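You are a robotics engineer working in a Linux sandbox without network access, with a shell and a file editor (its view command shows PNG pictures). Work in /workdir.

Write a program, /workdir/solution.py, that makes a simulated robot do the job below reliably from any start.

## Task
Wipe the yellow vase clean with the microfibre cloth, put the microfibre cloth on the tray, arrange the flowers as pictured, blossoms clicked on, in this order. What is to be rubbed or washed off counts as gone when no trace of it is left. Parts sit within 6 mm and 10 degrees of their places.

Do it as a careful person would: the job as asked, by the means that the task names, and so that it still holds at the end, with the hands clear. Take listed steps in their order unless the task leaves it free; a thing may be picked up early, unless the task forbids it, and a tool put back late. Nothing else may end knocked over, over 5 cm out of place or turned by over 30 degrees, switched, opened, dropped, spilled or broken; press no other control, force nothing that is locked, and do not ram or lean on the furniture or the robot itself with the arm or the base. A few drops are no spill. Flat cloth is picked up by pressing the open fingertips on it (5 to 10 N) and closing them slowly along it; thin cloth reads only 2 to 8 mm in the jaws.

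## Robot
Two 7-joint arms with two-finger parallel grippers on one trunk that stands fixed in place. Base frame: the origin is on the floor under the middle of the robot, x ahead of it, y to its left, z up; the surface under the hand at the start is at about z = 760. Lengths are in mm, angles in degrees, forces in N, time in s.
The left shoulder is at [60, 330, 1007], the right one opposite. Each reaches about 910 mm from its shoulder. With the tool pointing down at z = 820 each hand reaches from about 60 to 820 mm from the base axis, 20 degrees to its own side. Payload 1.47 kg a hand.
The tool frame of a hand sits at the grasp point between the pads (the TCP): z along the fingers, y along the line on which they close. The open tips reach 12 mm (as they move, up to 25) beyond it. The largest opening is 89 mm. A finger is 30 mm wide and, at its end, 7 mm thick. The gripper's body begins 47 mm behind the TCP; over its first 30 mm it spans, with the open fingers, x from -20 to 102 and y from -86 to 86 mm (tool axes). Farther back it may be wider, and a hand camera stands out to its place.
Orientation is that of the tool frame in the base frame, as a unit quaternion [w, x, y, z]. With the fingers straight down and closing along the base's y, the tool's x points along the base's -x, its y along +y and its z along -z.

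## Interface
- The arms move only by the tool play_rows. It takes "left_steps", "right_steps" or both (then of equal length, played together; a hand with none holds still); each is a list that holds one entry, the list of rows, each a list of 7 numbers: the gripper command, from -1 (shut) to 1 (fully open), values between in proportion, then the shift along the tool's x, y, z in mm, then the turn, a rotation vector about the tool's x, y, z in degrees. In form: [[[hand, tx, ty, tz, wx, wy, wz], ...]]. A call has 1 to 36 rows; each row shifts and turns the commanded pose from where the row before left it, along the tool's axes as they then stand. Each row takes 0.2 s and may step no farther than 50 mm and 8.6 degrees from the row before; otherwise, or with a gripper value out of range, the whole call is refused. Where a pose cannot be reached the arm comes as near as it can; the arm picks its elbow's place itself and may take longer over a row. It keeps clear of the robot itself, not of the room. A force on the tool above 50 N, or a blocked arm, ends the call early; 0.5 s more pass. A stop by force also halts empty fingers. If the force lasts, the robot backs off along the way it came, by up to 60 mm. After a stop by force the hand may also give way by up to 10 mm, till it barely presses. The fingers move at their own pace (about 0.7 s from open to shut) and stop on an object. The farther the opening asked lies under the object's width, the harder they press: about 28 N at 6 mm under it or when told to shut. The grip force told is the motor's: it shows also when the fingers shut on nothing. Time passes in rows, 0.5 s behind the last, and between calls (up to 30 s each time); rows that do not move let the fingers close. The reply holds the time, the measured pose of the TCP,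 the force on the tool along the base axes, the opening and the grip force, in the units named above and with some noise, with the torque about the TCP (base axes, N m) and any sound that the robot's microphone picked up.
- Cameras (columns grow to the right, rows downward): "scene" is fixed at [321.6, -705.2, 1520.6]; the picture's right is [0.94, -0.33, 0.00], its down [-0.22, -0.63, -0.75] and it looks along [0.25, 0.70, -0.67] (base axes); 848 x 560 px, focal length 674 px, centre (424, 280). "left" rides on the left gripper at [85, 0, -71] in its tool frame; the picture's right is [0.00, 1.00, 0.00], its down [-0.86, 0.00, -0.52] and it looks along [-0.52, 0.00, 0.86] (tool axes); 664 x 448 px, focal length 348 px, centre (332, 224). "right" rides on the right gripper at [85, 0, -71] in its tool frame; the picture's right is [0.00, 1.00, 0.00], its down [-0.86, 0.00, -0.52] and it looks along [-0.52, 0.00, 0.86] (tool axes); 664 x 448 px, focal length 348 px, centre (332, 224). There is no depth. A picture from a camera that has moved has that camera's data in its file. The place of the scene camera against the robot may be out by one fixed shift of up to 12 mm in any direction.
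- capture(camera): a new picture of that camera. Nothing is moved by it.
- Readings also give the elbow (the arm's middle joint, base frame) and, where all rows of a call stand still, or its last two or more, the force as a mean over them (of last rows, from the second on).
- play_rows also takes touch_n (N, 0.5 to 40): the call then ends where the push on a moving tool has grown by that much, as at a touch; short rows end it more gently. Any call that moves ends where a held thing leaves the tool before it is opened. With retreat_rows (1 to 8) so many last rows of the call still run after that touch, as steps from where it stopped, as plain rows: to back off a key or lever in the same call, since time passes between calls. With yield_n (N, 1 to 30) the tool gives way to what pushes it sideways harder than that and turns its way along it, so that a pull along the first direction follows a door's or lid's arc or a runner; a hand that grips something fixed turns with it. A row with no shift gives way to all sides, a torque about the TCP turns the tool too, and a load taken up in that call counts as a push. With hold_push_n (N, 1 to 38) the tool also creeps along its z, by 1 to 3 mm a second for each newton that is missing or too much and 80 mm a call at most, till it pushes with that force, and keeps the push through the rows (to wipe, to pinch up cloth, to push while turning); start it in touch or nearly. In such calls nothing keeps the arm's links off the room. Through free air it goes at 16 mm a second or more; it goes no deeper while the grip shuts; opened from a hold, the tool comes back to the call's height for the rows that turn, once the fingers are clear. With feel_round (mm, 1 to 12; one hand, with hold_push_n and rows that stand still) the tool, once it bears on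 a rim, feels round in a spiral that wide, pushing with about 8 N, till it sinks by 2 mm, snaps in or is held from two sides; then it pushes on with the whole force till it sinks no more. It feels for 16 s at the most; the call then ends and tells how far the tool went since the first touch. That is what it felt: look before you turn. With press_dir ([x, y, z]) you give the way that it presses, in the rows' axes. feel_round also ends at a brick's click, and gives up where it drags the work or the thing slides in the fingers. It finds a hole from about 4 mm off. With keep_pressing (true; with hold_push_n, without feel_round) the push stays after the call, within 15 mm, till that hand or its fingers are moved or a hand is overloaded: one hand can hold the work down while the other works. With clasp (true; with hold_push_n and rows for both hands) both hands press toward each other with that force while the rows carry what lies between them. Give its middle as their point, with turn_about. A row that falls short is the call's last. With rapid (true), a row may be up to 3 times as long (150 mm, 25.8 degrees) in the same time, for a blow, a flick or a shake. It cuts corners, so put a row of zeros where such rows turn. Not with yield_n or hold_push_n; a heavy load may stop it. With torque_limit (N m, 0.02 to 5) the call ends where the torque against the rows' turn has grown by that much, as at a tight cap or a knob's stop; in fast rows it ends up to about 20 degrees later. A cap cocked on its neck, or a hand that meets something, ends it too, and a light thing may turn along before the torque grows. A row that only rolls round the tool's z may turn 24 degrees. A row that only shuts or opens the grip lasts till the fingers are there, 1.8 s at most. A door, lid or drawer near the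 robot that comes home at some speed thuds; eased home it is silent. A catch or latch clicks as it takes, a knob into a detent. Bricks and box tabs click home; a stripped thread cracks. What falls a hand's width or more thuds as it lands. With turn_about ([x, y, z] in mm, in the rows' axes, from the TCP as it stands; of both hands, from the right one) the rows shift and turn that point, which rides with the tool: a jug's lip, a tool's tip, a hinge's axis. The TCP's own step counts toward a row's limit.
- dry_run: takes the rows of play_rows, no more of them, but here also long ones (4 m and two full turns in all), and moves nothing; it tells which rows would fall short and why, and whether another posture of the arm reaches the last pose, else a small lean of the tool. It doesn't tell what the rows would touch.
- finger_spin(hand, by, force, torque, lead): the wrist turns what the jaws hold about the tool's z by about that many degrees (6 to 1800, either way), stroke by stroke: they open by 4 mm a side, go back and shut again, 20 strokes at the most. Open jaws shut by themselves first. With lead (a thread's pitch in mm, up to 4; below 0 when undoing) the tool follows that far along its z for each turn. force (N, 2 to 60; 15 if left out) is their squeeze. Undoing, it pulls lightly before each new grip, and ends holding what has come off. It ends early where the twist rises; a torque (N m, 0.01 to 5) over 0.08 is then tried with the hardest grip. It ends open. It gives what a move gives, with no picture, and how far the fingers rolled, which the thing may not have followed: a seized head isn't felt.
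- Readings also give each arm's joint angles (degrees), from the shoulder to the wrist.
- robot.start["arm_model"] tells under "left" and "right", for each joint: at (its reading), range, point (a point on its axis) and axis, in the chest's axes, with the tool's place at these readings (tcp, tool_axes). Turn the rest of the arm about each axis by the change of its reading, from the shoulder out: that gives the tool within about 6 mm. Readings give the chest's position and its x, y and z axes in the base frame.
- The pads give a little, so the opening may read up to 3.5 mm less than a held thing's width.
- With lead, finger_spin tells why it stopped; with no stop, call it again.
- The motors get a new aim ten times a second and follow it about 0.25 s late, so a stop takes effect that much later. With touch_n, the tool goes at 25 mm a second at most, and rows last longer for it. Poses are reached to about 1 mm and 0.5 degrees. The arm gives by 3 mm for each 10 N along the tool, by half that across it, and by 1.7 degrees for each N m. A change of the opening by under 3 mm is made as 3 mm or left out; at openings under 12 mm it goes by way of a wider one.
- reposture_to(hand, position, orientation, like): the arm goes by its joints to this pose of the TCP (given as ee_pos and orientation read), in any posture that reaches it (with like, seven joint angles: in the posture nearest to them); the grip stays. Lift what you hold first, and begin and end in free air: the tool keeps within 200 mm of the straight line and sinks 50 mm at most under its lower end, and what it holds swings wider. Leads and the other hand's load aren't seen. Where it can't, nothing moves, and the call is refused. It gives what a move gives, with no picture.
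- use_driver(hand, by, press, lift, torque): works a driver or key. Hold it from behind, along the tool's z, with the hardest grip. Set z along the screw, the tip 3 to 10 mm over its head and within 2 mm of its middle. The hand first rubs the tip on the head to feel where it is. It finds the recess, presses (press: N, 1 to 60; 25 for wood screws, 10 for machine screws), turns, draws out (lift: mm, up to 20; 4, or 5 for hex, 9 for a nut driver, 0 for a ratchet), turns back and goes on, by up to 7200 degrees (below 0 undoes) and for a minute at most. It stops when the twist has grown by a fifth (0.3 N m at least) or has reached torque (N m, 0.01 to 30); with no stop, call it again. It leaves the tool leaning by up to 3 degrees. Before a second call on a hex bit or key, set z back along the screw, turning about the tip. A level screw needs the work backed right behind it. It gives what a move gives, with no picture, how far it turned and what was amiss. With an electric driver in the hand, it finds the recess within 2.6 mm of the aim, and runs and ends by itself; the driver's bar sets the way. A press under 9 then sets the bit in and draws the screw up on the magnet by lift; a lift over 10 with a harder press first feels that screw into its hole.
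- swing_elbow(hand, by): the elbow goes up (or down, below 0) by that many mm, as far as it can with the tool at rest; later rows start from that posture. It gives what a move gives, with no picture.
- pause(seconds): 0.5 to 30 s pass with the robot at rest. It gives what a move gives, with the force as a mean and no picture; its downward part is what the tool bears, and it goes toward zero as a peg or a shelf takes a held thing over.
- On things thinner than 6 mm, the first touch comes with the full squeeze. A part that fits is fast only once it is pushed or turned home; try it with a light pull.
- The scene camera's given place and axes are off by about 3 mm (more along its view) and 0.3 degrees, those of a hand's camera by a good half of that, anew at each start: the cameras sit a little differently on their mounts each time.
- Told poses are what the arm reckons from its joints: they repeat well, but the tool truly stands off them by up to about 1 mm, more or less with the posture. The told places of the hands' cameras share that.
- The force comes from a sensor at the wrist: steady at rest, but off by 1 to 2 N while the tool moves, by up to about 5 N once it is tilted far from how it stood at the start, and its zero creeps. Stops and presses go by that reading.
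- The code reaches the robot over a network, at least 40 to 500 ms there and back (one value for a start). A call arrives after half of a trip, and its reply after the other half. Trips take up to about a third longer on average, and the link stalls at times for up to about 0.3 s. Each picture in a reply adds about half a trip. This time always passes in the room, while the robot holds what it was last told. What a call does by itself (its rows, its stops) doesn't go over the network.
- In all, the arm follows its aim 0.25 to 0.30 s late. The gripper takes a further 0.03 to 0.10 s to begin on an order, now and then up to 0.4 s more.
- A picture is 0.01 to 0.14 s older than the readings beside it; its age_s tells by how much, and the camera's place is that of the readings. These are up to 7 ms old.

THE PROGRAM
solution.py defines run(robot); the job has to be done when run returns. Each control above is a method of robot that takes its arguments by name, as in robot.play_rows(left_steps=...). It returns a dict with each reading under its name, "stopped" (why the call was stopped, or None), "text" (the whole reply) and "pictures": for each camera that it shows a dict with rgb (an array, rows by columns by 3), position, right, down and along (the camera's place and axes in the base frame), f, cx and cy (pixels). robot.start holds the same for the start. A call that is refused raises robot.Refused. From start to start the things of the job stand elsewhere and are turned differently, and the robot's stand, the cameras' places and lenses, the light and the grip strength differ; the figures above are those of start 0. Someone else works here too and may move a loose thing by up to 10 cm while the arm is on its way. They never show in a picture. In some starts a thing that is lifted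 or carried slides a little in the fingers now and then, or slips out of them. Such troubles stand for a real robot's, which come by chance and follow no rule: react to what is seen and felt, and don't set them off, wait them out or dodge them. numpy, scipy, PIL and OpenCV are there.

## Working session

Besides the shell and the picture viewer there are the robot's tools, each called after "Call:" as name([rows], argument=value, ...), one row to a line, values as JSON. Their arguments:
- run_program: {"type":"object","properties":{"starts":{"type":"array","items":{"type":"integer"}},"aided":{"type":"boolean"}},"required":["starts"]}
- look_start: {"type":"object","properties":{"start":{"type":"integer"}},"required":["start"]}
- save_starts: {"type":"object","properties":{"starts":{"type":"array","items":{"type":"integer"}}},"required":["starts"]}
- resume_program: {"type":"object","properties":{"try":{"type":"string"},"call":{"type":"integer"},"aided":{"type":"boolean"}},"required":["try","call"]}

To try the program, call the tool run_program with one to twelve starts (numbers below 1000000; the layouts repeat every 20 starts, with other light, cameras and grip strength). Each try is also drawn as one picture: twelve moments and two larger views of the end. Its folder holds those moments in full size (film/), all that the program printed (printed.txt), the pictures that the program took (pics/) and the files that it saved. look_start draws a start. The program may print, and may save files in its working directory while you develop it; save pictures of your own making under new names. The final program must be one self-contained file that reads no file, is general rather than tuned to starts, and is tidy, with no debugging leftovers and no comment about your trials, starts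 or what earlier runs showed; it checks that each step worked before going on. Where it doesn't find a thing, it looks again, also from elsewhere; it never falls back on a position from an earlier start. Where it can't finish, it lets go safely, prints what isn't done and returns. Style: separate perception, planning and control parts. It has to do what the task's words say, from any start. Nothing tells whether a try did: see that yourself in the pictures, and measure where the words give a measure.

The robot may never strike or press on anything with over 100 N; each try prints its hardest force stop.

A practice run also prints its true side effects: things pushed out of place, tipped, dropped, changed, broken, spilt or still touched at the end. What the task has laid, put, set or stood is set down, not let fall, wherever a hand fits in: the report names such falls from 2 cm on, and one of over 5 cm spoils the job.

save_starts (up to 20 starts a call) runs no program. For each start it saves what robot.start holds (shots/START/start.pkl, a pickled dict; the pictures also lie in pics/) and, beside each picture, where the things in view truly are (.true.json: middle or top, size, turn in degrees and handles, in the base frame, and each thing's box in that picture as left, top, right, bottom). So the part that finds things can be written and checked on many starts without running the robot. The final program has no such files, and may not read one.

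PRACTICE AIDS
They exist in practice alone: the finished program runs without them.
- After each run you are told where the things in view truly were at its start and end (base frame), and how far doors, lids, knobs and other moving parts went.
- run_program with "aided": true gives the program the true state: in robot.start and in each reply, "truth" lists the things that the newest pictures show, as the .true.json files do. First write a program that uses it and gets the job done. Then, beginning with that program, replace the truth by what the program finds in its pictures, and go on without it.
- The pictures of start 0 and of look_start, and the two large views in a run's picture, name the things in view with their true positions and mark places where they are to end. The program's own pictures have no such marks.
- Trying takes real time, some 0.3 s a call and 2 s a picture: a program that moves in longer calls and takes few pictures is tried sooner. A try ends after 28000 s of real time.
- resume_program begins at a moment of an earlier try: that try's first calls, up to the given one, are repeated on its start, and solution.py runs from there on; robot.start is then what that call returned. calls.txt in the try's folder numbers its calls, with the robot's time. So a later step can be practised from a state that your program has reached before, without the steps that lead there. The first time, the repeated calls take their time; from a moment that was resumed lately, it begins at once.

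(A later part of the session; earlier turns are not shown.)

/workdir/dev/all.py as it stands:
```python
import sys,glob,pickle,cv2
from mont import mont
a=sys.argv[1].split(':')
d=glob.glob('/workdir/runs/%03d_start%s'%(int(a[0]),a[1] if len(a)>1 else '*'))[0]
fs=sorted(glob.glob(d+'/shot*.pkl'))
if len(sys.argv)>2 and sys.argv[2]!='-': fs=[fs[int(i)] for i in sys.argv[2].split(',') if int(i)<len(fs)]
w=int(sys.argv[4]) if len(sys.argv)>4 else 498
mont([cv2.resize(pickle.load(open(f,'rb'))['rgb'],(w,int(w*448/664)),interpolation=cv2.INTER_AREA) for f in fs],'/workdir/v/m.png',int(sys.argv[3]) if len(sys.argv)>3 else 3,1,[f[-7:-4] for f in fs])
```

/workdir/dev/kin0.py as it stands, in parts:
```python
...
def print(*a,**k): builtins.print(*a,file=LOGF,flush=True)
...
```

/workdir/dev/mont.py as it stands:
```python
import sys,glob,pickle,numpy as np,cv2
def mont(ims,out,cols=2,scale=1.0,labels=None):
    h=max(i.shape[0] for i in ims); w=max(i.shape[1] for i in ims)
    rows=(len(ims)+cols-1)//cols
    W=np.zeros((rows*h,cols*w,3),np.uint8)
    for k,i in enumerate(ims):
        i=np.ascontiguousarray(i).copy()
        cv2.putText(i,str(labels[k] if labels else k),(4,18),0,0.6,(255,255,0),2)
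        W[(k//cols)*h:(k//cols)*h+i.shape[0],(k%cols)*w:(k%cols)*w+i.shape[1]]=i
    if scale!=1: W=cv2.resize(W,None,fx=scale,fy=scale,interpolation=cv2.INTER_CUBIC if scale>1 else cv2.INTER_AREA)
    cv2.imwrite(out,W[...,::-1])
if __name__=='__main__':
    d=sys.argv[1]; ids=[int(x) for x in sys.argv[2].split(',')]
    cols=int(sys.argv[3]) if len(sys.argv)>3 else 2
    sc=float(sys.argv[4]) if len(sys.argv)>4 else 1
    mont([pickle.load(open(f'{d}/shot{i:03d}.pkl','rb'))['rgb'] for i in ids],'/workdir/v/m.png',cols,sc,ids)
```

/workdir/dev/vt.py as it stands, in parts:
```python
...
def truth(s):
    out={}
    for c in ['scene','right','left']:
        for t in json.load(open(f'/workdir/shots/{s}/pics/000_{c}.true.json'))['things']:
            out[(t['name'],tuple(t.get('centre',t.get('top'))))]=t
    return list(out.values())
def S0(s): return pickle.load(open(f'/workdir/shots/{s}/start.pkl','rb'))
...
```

View /workdir/v/m.png

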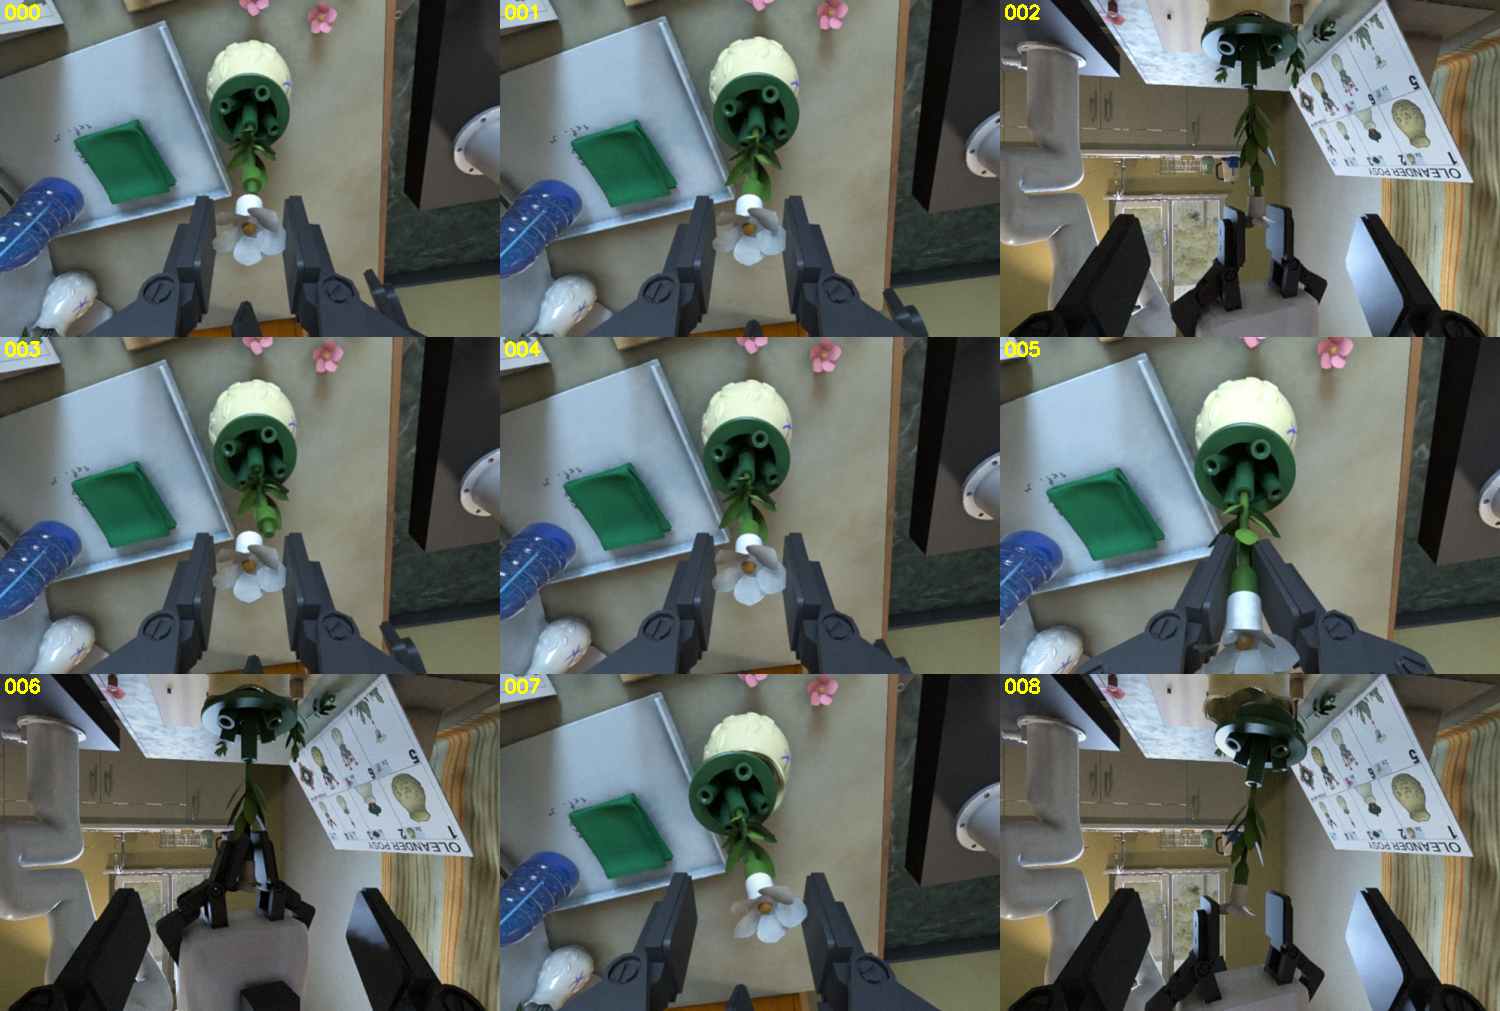

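```bash
cd /workdir/dev; cat e9.py e10.py | head -120; cat ../runs/010_start16/log.txt | head -70
```

```text
def camdown(arm,x,y,z,az,el=90):
    R=lookR(dirv(az,-el),up=dirv(az,90-el))
    p=np.array([x,y,z],float)-R@CAMP
    if jump(arm,p,R) is not None: return shot(arm.r,arm.side)
def run(robot):
    t0=time.time(); print('T0',t0)
    START[0]=robot.start; pickle.dump({k:v for k,v in robot.start.items()},open('start.pkl','wb'))
    r=Arm(robot,'right'); l=Arm(robot,'left')
    camdown(l,400,330,1200,-10); camdown(l,640,300,1200,-10); camdown(l,640,80,1200,-20); camdown(l,380,110,1200,-30)
    jump(l,[300,420,1150],tool(0,0,180))
    camdown(r,330,-80,1200,30); camdown(r,580,-110,1200,20);  camdown(r,580,-340,1200,0); camdown(r,330,-320,1200,0)
    shot(robot,'scene')
    print('T1',time.time())
def sh(robot,cam,arm):
    p=shot(robot,cam); p['arm']={k:v for k,v in arm.rep.items() if k not in ('pictures','truth')}; pickle.dump(p,open('shot%03d.pkl'%(len(PICS)-1),'wb'))
def jump2(arm,p,R,n=3):
    k=Kin(START[0],arm.side); q,e=k.solve(np.asarray(p,float),R); q0=np.array(arm.rep[arm.side+'_joint angles'])
    for i in range(1,n+1):
        qi=q0+(q-q0)*i/n; pi,Ri,_,_=k.fk(qi)
        try: rep=arm.r.reposture_to(hand=arm.side,position=[float(x) for x in pi[0]],orientation=[float(x) for x in R2q(Ri[0])],like=[float(x) for x in qi])
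        except arm.r.Refused as ex: print('REFUSED',pi,qi,ex); continue
        arm.upd(rep); arm.sync(); print(arm.side,pi[0].round(),qi.round(),rep[arm.side+'_joint angles'],rep['time_s'])
def run(robot):
    START[0]=robot.start; pickle.dump({k:v for k,v in robot.start.items()},open('start.pkl','wb'))
    r=Arm(robot,'right'); l=Arm(robot,'left')
    P=np.array([450,330,1100.])
    jump(l,P,tool(0,0,180))
    R=lookR(dirv(90,-5),flip=True); jump2(r,r.viewpose(P+[0,0,90],R,420,8),R); sh(robot,'right',l); sh(robot,'scene',l)
    jump(l,P,tool(90,0,180)); sh(robot,'right',l)
    jump(l,P,tool(-90,0,180)); sh(robot,'right',l)
    jump2(r,r.viewpose(P+[0,0,30],R,280,8),R,1)
    for w in (88.8,55,30,12,0):
        l.grip(G(w)); sh(robot,'right',l); sh(robot,'left',l)
    jump(l,P,tool(0,0,180)); sh(robot,'right',l)
    R=lookR(dirv(90,0),flip=True); jump2(r,r.viewpose([300,330,1150],R,600,8),R); sh(robot,'right',l)
    jump(l,[560,330,900],tool(0,30,180)); sh(robot,'right',l); sh(robot,'scene',l)
right go [ 433.4  135.1 1077.6] err 1.0 0.1 F [-0.4, 0.0, -0.1] w 32.8 t 70.2 q [38.5, 27.4, 19.5, 63.5, -8.9, 90.4, 159.1]
   T [('sprig', [433.0, 135.0, 967.0], -90.0, 2), ('white', [434.0, 135.0, 1055.0], 77.0, 0)] [ 433.4  134.8 1076.6]
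  stopped stopped in row 12 (right hand): the force on the tool changed by as much as was asked; the commanded pose now lies on the row's line, as far along as the tool got
right go [ 433.4  134.8 1046.6] err 13.3 0.0 F [-0.2, -0.1, 0.8] w 32.8 t 73.4 q [38.1, 26.5, 19.4, 67.8, -8.6, 87.0, 159.2]
   >> {'ee_pos': [432.8, 135.4, 1059.9], 'wrist_force': [-0.2, -0.1, 0.8], 'grip_width': 32.8, 'gripper_force': 21.7} {'time_s': 73.4}
   >> {'ee_pos': [439.2, 136.0, 1059.1], 'wrist_force': [-0.6, -0.1, 7.9], 'grip_width': 32.8, 'gripper_force': 22.3} {'time_s': 90.7, 'the right tool went since the first touch': [6.0, -0.5, -0.2]}
84, 0.002]
right_wrist_force: [-0.6, -0.1, 7.9]
right_mean force: [-0.39, -0.13, 7.88]
right_moment: [0.01, 0.01, 0.0]
right_grip_width: 32.8
right_gripper_force: 22.3
right_joint angles: [38.3, 27.0, 18.5, 67.1, -8.3, 86.5, 158.6]
right_elbow: [189.0, -207.0, 1245.8]
right joints allow a turn about the tool's z of: [20.0, -350.0]
the right tool went since the first touch: [6.0, -0.5, -0.2]
chest position: [-0.0, 0.1, 1007.0]
chest axes: [[1.0, 0.0, 0.0001], [0.0, 1.0, 0.0], [-0.0001, 0.0, 1.0]]
   T [('sprig', [436.0, 135.0, 966.0], -87.0, 4), ('white', [439.0, 136.0, 1037.0], 77.0, 0)] [ 439.2  136.  1059.1]
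   resync [ 0.3 -1.2 -7.4]
right go [ 439.2  136.  1071.1] err 7.5 0.8 F [-0.2, 0.2, 0.0] w 32.8 t 91.9 q [39.0, 28.5, 18.3, 63.7, -8.6, 89.6, 158.6]
   T [('sprig', [431.0, 133.0, 967.0], -87.0, 3), ('white', [439.0, 134.0, 1042.0], 77.0, 1)] [ 439.5  134.8 1063.7]
right go [ 433.   135.  1064.9] err 0.6 0.1 F [0.1, 0.0, -0.2] w 32.8 t 92.9 q [38.9, 26.6, 18.5, 66.4, -8.4, 88.1, 159.1]
  stopped stopped in row 5 (right hand): the force on the tool changed by as much as was asked; the commanded pose now lies on the row's line, as far along as the tool got
right go [ 433.   135.  1048.9] err 10.7 0.1 F [0.0, 0.1, 0.5] w 32.8 t 94.6 q [38.8, 26.3, 18.4, 67.9, -8.3, 86.9, 159.1]
   >> {'ee_pos': [432.4, 135.5, 1059.6], 'wrist_force': [0.0, 0.1, 0.5], 'grip_width': 32.8, 'gripper_force': 22.2} {'time_s': 94.6}
probe 0 0 -0.3000000000001819
right go [ 432.4  135.5 1065.6] err 0.3 0.6 F [-0.6, 0.2, -0.2] w 32.8 t 95.5 q [38.7, 26.0, 18.5, 67.5, -8.0, 87.1, 158.5]
right go [ 431.5  135.  1064.9] err 0.7 0.7 F [-0.2, 0.1, 0.7] w 32.8 t 96.7 q [38.6, 25.8, 18.5, 67.9, -8.0, 86.9, 158.5]
  stopped stopped in row 5 (right hand): the force on the tool changed by as much as was asked; the commanded pose now lies on the row's line, as far along as the tool got
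right go [ 431.5  135.  1048.9] err 10.6 0.6 F [-0.4, 0.4, 0.4] w 32.8 t 98.2 q [38.5, 25.6, 18.4, 69.1, -7.9, 85.9, 158.5]
   >> {'ee_pos': [432.1, 134.8, 1059.5], 'wrist_force': [-0.4, 0.4, 0.4], 'grip_width': 32.8, 'gripper_force': 22.0} {'time_s': 98.2}
probe -1.5 0 -0.40000000000009095
right go [ 432.1  134.8 1065.5] err 0.4 0.1 F [-0.2, 0.0, -0.5] w 32.8 t 99.1 q [39.1, 26.4, 18.2, 66.8, -8.2, 87.9, 159.1]
right go [ 433.   133.5 1064.9] err 0.8 0.1 F [-0.3, 0.4, 0.0] w 32.8 t 100.0 q [38.9, 26.2, 18.2, 67.2, -8.2, 87.7, 158.9]
  stopped stopped in row 5 (right hand): the force on the tool changed by as much as was asked; the commanded pose now lies on the row's line, as far along as the tool got
right go [ 433.   133.5 1048.9] err 10.7 0.1 F [-0.4, 0.2, 0.8] w 32.8 t 101.6 q [38.9, 26.0, 18.1, 68.3, -8.1, 86.8, 159.0]
   >> {'ee_pos': [432.4, 134.0, 1059.6], 'wrist_force': [-0.4, 0.2, 0.8], 'grip_width': 32.8, 'gripper_force': 21.9} {'time_s': 101.6}
probe 0 -1.5 -0.3000000000001819
right go [ 432.4  134.  1065.6] err 1.0 0.4 F [-0.3, 0.4, -0.8] w 32.8 t 102.5 q [38.9, 26.6, 18.1, 66.5, -7.8, 88.3, 158.8]
right go [ 434.5  135.  1064.9] err 0.7 0.4 F [0.1, 0.2, 0.0] w 32.8 t 103.3 q [38.9, 27.1, 18.1, 65.7, -7.9, 88.5, 158.6]
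  stopped stopped in row 5 (right hand): the force on the tool changed by as much as was asked; the commanded pose now lies on the row's line, as far along as the tool got
right go [ 434.5  135.  1048.9] err 10.6 0.4 F [-0.1, 0.3, 0.7] w 32.8 t 105.0 q [38.9, 26.9, 18.0, 66.9, -7.8, 87.5, 158.7]
   >> {'ee_pos': [435.1, 134.6, 1059.5], 'wrist_force': [-0.1, 0.3, 0.7], 'grip_width': 32.8, 'gripper_force': 22.3} {'time_s': 105.0}
probe 1.5 0 -0.40000000000009095
right go [ 435.1  134.6 1065.5] err 0.3 0.3 F [-0.1, 0.3, -0.3] w 32.8 t 105.8 q [39.2, 26.9, 17.9, 66.0, -8.2, 88.3, 158.8]
right go [ 433.   136.5 1064.9] err 0.4 0.1 F [0.0, 0.2, 0.2] w 32.8 t 106.7 q [39.4, 26.8, 17.9, 66.1, -8.2, 88.1, 159.0]
  stopped stopped in row 5 (right hand): the force on the tool changed by as much as was asked; the commanded pose now lies on the row's line, as far along as the tool got
right go [ 433.   136.5 1048.9] err 10.5 0.1 F [-0.3, 0.0, 0.6] w 32.8 t 108.4 q [39.3, 26.6, 17.9, 67.4, -8.1, 87.1, 159.1]
   >> {'ee_pos': [432.8, 136.4, 1059.4], 'wrist_force': [-0.3, 0.0, 0.6], 'grip_width': 32.8, 'gripper_force': 21.7} {'time_s': 108.4}
probe 0 1.5 -0.5
right go [ 432.8  136.4 1065.4] err 0.2 0.1 F [-0.4, -0.2, -0.2] w 32.8 t 109.2 q [39.5, 26.9, 17.8, 66.0, -8.2, 88.2, 159.0]
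right go [ 430.   135.  1064.9] err 0.3 0.1 F [-0.6, 0.2, 0.2] w 32.8 t 110.2 q [39.4, 26.0, 17.9, 67.4, -7.9, 87.7, 159.2]
  stopped stopped in row 8 (right hand): the force on the tool changed by as much as was asked; the commanded pose now lies on the row's line, as far along as the tool got
right go [ 430.   135.  1048.9] err 3.7 0.1 F [-0.1, 0.1, 0.9] w 32.8 t 112.6 q [39.1, 25.6, 17.7, 70.1, -7.8, 85.4, 159.1]
   >> {'ee_pos': [430.4, 135.0, 1052.6], 'wrist_force': [-0.1, 0.1, 0.9], 'grip_width': 32.8, 'gripper_force': 21.5} {'time_s': 112.6}
probe -3 0 -7.300000000000182
   T [('sprig', [431.0, 133.0, 967.0], -87.0, 2), ('white', [431.0, 135.0, 1031.0], 79.0, 2)] [ 430.4  135.  1052.6]
   >> {'ee_pos': [430.8, 135.5, 1051.5], 'wrist_force': [0.0, -0.1, 4.4], 'grip_width': 32.8, 'gripper_force': 21.9} {'time_s': 114.7}
5 -8.400000000000091 lbow: [182.9, -209.9, 1250.1]
right joints allow a turn about the tool's z of: [20.0, -350.0]
chest position: [-0.0, 0.1, 1007.0]
chest axes: [[1.0, 0.0, 0.0001], [0.0, 1.0, 0.0], [-0.0001, 0.0, 1.0]]
   >> {'ee_pos': [431.0, 136.3, 1051.1], 'wrist_force': [-0.2, -0.1, 10.3], 'grip_width': 32.8, 'gripper_force': 21.0} {'time_s': 116.5}
10 -8.800000000000182 lbow: [181.9, -211.0, 1250.9]
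right joints allow a turn about the tool's z of: [20.0, -350.0]
chest position: [-0.0, 0.1, 1007.0]
chest axes: [[1.0, 0.0, 0.0001], [0.0, 1.0, 0.0], [-0.0001, 0.0, 1.0]]
   >> {'ee_pos': [430.5, 136.5, 1050.0], 'wrist_force': [0.1, 0.3, 14.5], 'grip_width': 32.8, 'gripper_force': 21.1} {'time_s': 118.4, 'heard': 'snap'}
15 -9.900000000000091 0, 1251.9]
```

```bash
cd /workdir/dev; python all.py 15 1,2,3,5,6,7,10,12 4 480; cut -c1-220 ../runs/015_start16/log.txt | tail -42
```

```text
  13.9    28    #9 play l [660.4, 215.6, 820.8] F [0.2, 0.0, 0.5] w 60.0 q [11, 36, 0, 91, 0, 53, 11]   
  15.9    44    #10 play l [660.8, 215.7, 797.1] F [0.8, 0.1, 2.6] w 60.0 q [11, 38, 0, 92, 0, 50, 11] {'touch_n': 4}  stopped in row 7 (left hand): the force on the tool changed by as much as was asked; the c
  19.4   101    #11 play l [661.7, 217.0, 799.4] F [0.8, 1.1, 7.3] w 13.2 q [11, 38, 0, 92, 0, 50, 11] {'hold_push_n': 7}  
  22.2   148    #12 play l [407.0, 276.4, 899.6] F [-0.4, -0.4, 0.1] w 12.4 q [-21, -2, -5, 147, 62, 77, -55]   
  23.3   166    #13 play l [416.0, 234.3, 859.4] F [-0.3, -0.4, 0.3] w 12.4 q [-16, 4, -1, 148, 71, 70, -61]   
  23.3   169    #14 shot 2 right
  23.3   175    #15 shot 3 scene
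  25.4   209    #16 play l [418.9, 221.2, 855.9] F [-0.1, 0.9, 0.2] w 12.4 q [-15, 4, 0, 149, 74, 69, -61] {'touch_n': 3}  stopped in row 5 (left hand): the force on the tool changed by as much as was asked; the c
  25.4   209 off 21.44 [0.2, 1.3, -0.1]
  25.4   212    #17 shot 4 right
  25.4   217    #18 shot 5 scene
  32.6   331    #19 play l [417.2, 217.7, 856.0] F [0.3, -0.1, 0.3] w 12.4 q [-14, 4, 0, 149, 74, 68, -61]   
  32.6   331 force [0.6, 0.3, 0.0]
  32.6   335    #20 shot 6 right
  33.8   349    #21 play l [406.7, 277.3, 872.1] F [-0.3, -0.4, -0.1] w 12.4 q [-20, 3, -6, 147, 64, 75, -60]   
  33.8   351    #22 shot 7 right
  33.8   351 [{'name': 'yellow vase', 'centre': [434.0, 134.0, 832.0], 'size': [106.0, 103.0, 144.0], 'yaw': -165.0, 'tilt': 1, 'foot_top_z': [760.0, 905.0]}]
  34.9   363    #23 play l [414.5, 234.7, 860.7] F [-0.7, -0.8, -0.3] w 12.4 q [-16, 3, -2, 149, 72, 70, -61]   
  35.9   378    #24 play l [417.2, 220.2, 857.0] F [-0.4, -0.5, 0.0] w 12.4 q [-14, 4, 0, 149, 74, 69, -61]   
  42.8   492    #25 play l [418.5, 214.9, 855.2] F [-0.2, 0.5, -0.1] w 12.4 q [-13, 4, 0, 149, 75, 68, -61]   
  42.8   492 force [0.1, 0.9, -0.4]
  42.8   497    #26 shot 8 right
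  44.0   513    #27 play l [406.7, 278.1, 872.1] F [-0.2, -0.2, -0.2] w 12.4 q [-19, 3, -6, 147, 64, 75, -60]   
  44.0   516    #28 shot 9 right
  44.0   516 [{'name': 'yellow vase', 'centre': [434.0, 133.0, 832.0], 'size': [106.0, 103.0, 144.0], 'yaw': -165.0, 'tilt': 1, 'foot_top_z': [759.0, 905.0]}]
  46.8   554    #29 play l [659.6, 215.7, 919.7] F [0.5, -0.5, 0.0] w 11.2 q [9, 30, 2, 85, -1, 66, 11]   
  48.5   578    #30 play l [661.1, 217.1, 807.6] F [0.2, -0.1, 3.2] w 11.2 q [10, 37, 1, 91, -2, 51, 12]   
  49.6   598    #31 play l [661.3, 217.2, 807.3] F [0.6, -0.3, 2.7] w 11.2 q [10, 38, 2, 91, -2, 51, 11] {'touch_n': 3}  stopped in row 3 (left hand): the force on the tool changed by as much as was asked; the c
  50.9   615    #32 play l [659.7, 217.2, 805.4] F [0.0, 0.1, 0.9] w 59.6 q [10, 37, 2, 92, -2, 51, 12]   
  52.3   623    #33 play l [659.2, 215.9, 918.7] F [-0.1, 0.1, 0.2] w 59.6 q [9, 30, 2, 85, -1, 66, 12]   
  52.3   625    #34 shot 10 left
  52.3   625 [{'name': 'microfibre cloth', 'centre': [658.0, 219.0, 779.0], 'corners': [[706.0, 157.0, 775.0], [709.0, 279.0, 781.0], [593.0, 267.0, 786.0], [602.0, 173.0, 782.0]], 'top_z': 805.0, 'own_corners': [[603.0,
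  53.3   627    #35 play r [433.8, 135.2, 907.9] F [-0.1, -0.3, -2.7] w 70.8 q [60, 27, -10, 90, 6, 62, -22]   
  56.0   632    #36 play r [433.7, 135.0, 908.3] F [-0.4, 0.3, -2.7] w 70.8 q [47, 27, 5, 90, -2, 62, -100]   
  57.1   635    #37 play r [434.4, 135.4, 909.0] F [-0.2, 0.3, 0.2] w 88.8 q [47, 27, 5, 90, -2, 62, -100]   
  58.3   637    #38 play r [433.7, 134.4, 979.3] F [-0.1, 0.1, 0.4] w 88.8 q [49, 24, 2, 83, -1, 73, -101]   
  58.3   638    #39 shot 11 right
  61.1   641    #40 paus r [433.6, 134.5, 978.9] F [-0.2, 0.2, 0.2] w 88.8 q [49, 24, 2, 83, -1, 73, -101]   
  63.7   645    #41 paus r [433.6, 134.5, 978.9] F [-0.2, 0.2, 0.2] w 88.8 q [49, 24, 2, 83, -1, 73, -101]   
  66.3   647    #42 paus r [433.6, 134.5, 978.9] F [-0.2, 0.2, 0.2] w 88.8 q [49, 24, 2, 83, -1, 73, -101]   
  68.9   651    #43 paus r [433.6, 134.5, 978.9] F [-0.2, 0.2, 0.3] w 88.8 q [49, 24, 2, 83, -1, 73, -101]   
  68.9   653    #44 shot 12 scene
```

View /workdir/v/m.png

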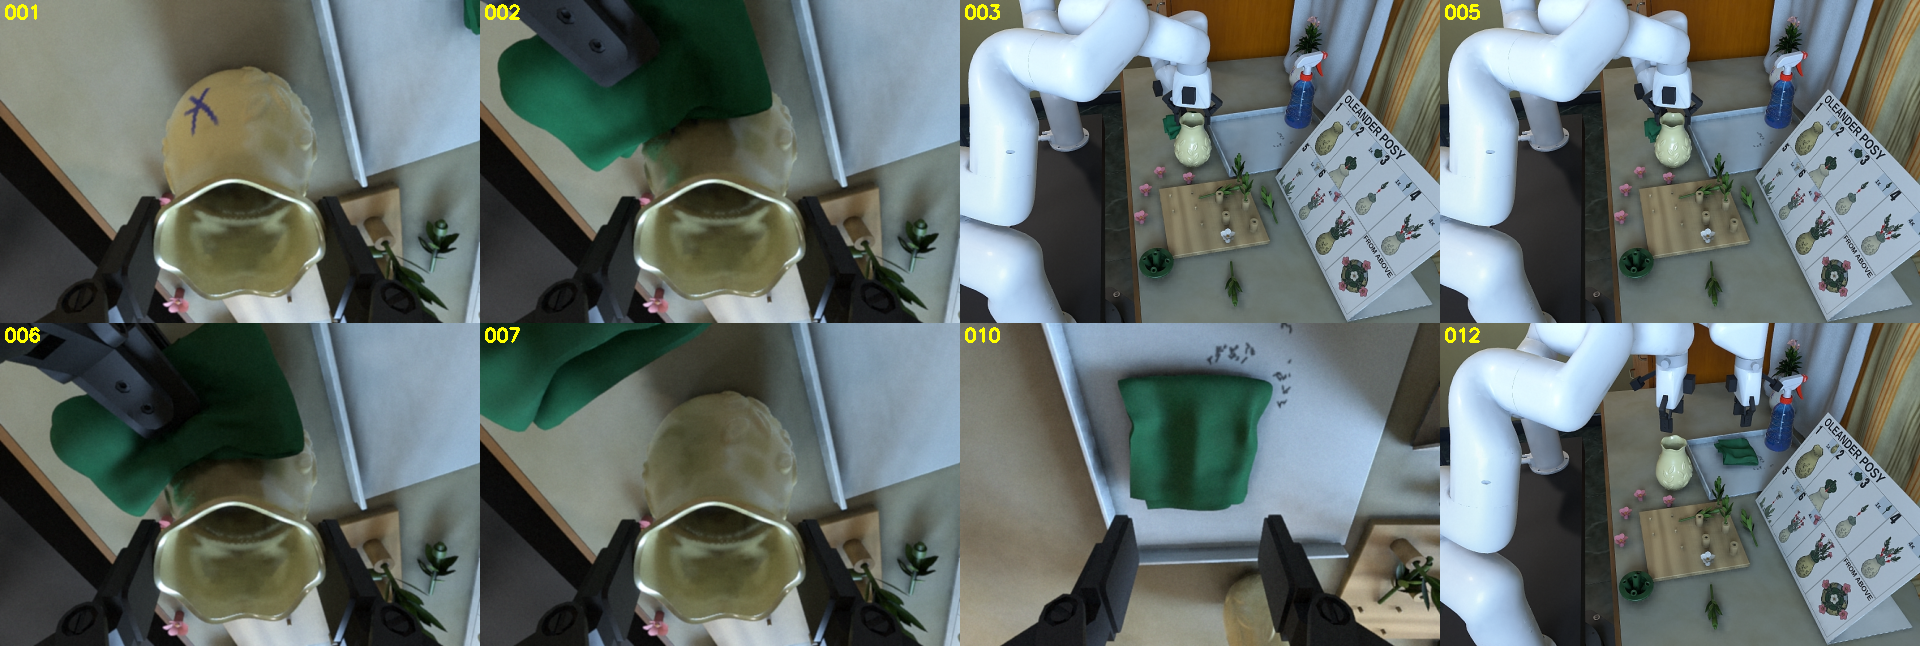

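```bash
cd /workdir/dev; cut -c1-200 ../runs/015_start16/log.txt | head -16; grep -n "hold=\|hold2\|V+14" ../runs/015_start16/solution.py; python - <<'E'
from vt import *
for s in range(20):
    t=truth(s); f=lambda n:[x for x in t if n in x['name']]
    v=f('yellow')[0]; tr=f('tray')[0]; st=f('flower stand')[0]
    print(s,v['centre'][:2],v['yaw'],'tray',tr['top'][:2],tr['yaw'],'stand',st['centre'][:2],st['yaw'],sorted({x['name'] for x in t})if s==0 else '')
print(S0(0)['arm_model']['left']['range'])
E
```

```text
   0.0     0 ik [1.0] [[10.8, 29.6, -0.0, 84.5, 0.0, 65.9, 10.8]] [0.0]
   3.9     6    #1 repo l [660.2, 215.5, 920.0] F [-0.1, -0.3, 0.3] w 88.8 q [11, 30, 0, 84, 0, 66, 11]   
   3.9     6 ik [1.0] [[51.3, 24.7, -0.0, 83.2, 0.0, 72.1, -101.7]] [0.0]
   5.7     8    #2 repo r [433.3, 135.6, 972.9] F [-0.3, -0.2, -0.1] w 88.8 q [50, 25, 2, 83, -1, 72, -101]   
   6.7    11    #3 play r [432.9, 135.0, 903.7] F [-0.5, 0.2, 0.2] w 88.8 q [49, 28, 3, 90, -2, 62, -101]   
   8.5    14    #4 play r [432.9, 134.8, 902.9] F [-0.1, 0.7, 0.1] w 71.2 q [49, 28, 3, 91, -2, 62, -101]   
   8.5    15    #5 shot 0 right
  11.4    21    #6 play r [433.3, 134.9, 902.7] F [-0.1, 0.5, -0.1] w 71.2 q [60, 28, -11, 91, 6, 62, -22]   
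  12.4    24    #7 play r [433.5, 135.6, 902.6] F [-2.3, -1.9, 8.1] w 71.2 q [60, 28, -11, 91, 6, 62, -22]   
  12.4    25    #8 shot 1 right
  12.4    25 [{'name': 'yellow vase', 'centre': [433.0, 134.0, 832.0], 'size': [106.0, 103.0, 144.0], 'yaw': -165.0, 'tilt': 0, 'foot_top_z': [760.0, 904.0]}]
  13.9    28    #9 play l [660.4, 215.6, 820.8] F [0.2, 0.0, 0.5] w 60.0 q [11, 36, 0, 91, 0, 53, 11]   
  15.9    44    #10 play l [660.8, 215.7, 797.1] F [0.8, 0.1, 2.6] w 60.0 q [11, 38, 0, 92, 0, 50, 11] {'touch_n': 4}  stopped in row 7 (left hand): the force on the tool changed by as much as was ask
  19.4   101    #11 play l [661.7, 217.0, 799.4] F [0.8, 1.1, 7.3] w 13.2 q [11, 38, 0, 92, 0, 50, 11] {'hold_push_n': 7}  
  22.2   148    #12 play l [407.0, 276.4, 899.6] F [-0.4, -0.4, 0.1] w 12.4 q [-21, -2, -5, 147, 62, 77, -55]   
  23.3   166    #13 play l [416.0, 234.3, 859.4] F [-0.3, -0.4, 0.3] w 12.4 q [-16, 4, -1, 148, 71, 70, -61]   
559:    hold=frame(V+143*Z,-Z,heading(am+CAM))
563:    hold2=pose(V)@turn(Z,rot)@pose(-V)@hold
564:    R.go(hold2); R.move(shifted(hold2,-6*Z),step=3); robot.capture(camera='right'); log(things(robot,'yellow'))
582:    R.move(hold2); R.move(hold); R.grip(FULL_OPENING); R.move(shifted(hold,70*Z)); robot.capture(camera='right')
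0 [543.0, 91.0] -90.0 tray [807.0, 175.0] -86.0 stand [536.0, -136.0] -88.0 ['flower stand', 'microfibre cloth', 'pink blossom', 'sprig', 'stem holder', 'tray', 'white blossom', 'yellow vase']
1 [541.0, 154.0] -95.0 tray [805.0, 206.0] -92.0 stand [540.0, -90.0] -90.0 
2 [432.0, 212.0] -101.0 tray [714.0, 215.0] -90.0 stand [440.0, -40.0] -90.0 
3 [469.0, 7.0] -78.0 tray [743.0, 39.0] -90.0 stand [490.0, -240.0] -90.0 
4 [365.0, 13.0] -89.0 tray [664.0, 15.0] -90.0 stand [390.0, -240.0] -90.0 
5 [488.0, 224.0] -88.0 tray [753.0, 231.0] -92.0 stand [490.0, -40.0] -90.0 
6 [496.0, 46.0] -86.0 tray [764.0, 65.0] -90.0 stand [490.0, -190.0] -90.0 
7 [430.0, 121.0] -91.0 tray [699.0, 125.0] -90.0 stand [440.0, -140.0] -90.0 
8 [375.0, 127.0] -95.0 tray [646.0, 179.0] -91.0 stand [390.0, -90.0] -90.0 
9 [382.0, 163.0] -89.0 tray [664.0, 165.0] -90.0 stand [390.0, -90.0] -90.0 
10 [502.0, 141.0] -87.0 tray [764.0, 165.0] -90.0 stand [490.0, -90.0] -90.0 
11 [538.0, 211.0] -94.0 tray [797.0, 249.0] -92.0 stand [540.0, -40.0] -90.0 
12 [554.0, 5.0] -86.0 tray [814.0, 15.0] -90.0 stand [540.0, -240.0] -90.0 
13 [475.0, 91.0] -93.0 tray [751.0, 147.0] -95.0 stand [487.0, -147.0] -90.0 
14 [430.0, 84.0] -104.0 tray [697.0, 152.0] -88.0 stand [440.0, -140.0] -90.0 
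15 [383.0, -27.0] -79.0 tray [664.0, 15.0] -90.0 stand [377.0, -259.0] -89.0 
16 [433.0, 135.0] -83.0 tray [697.0, 184.0] -87.0 stand [440.0, -90.0] -90.0 
17 [382.0, 59.0] -94.0 tray [664.0, 65.0] -90.0 stand [390.0, -190.0] -90.0 
18 [436.0, 50.0] -91.0 tray [714.0, 65.0] -90.0 stand [440.0, -190.0] -90.0 
19 [427.0, 227.0] -103.0 tray [697.0, 237.0] -87.0 stand [440.0, -40.0] -90.0 
[[-175.0, 175.0], [-116.0, 118.0], [-175.0, 175.0], [-3.0, 181.0], [-175.0, 175.0], [-95.0, 178.0], [-175.0, 175.0]]
```

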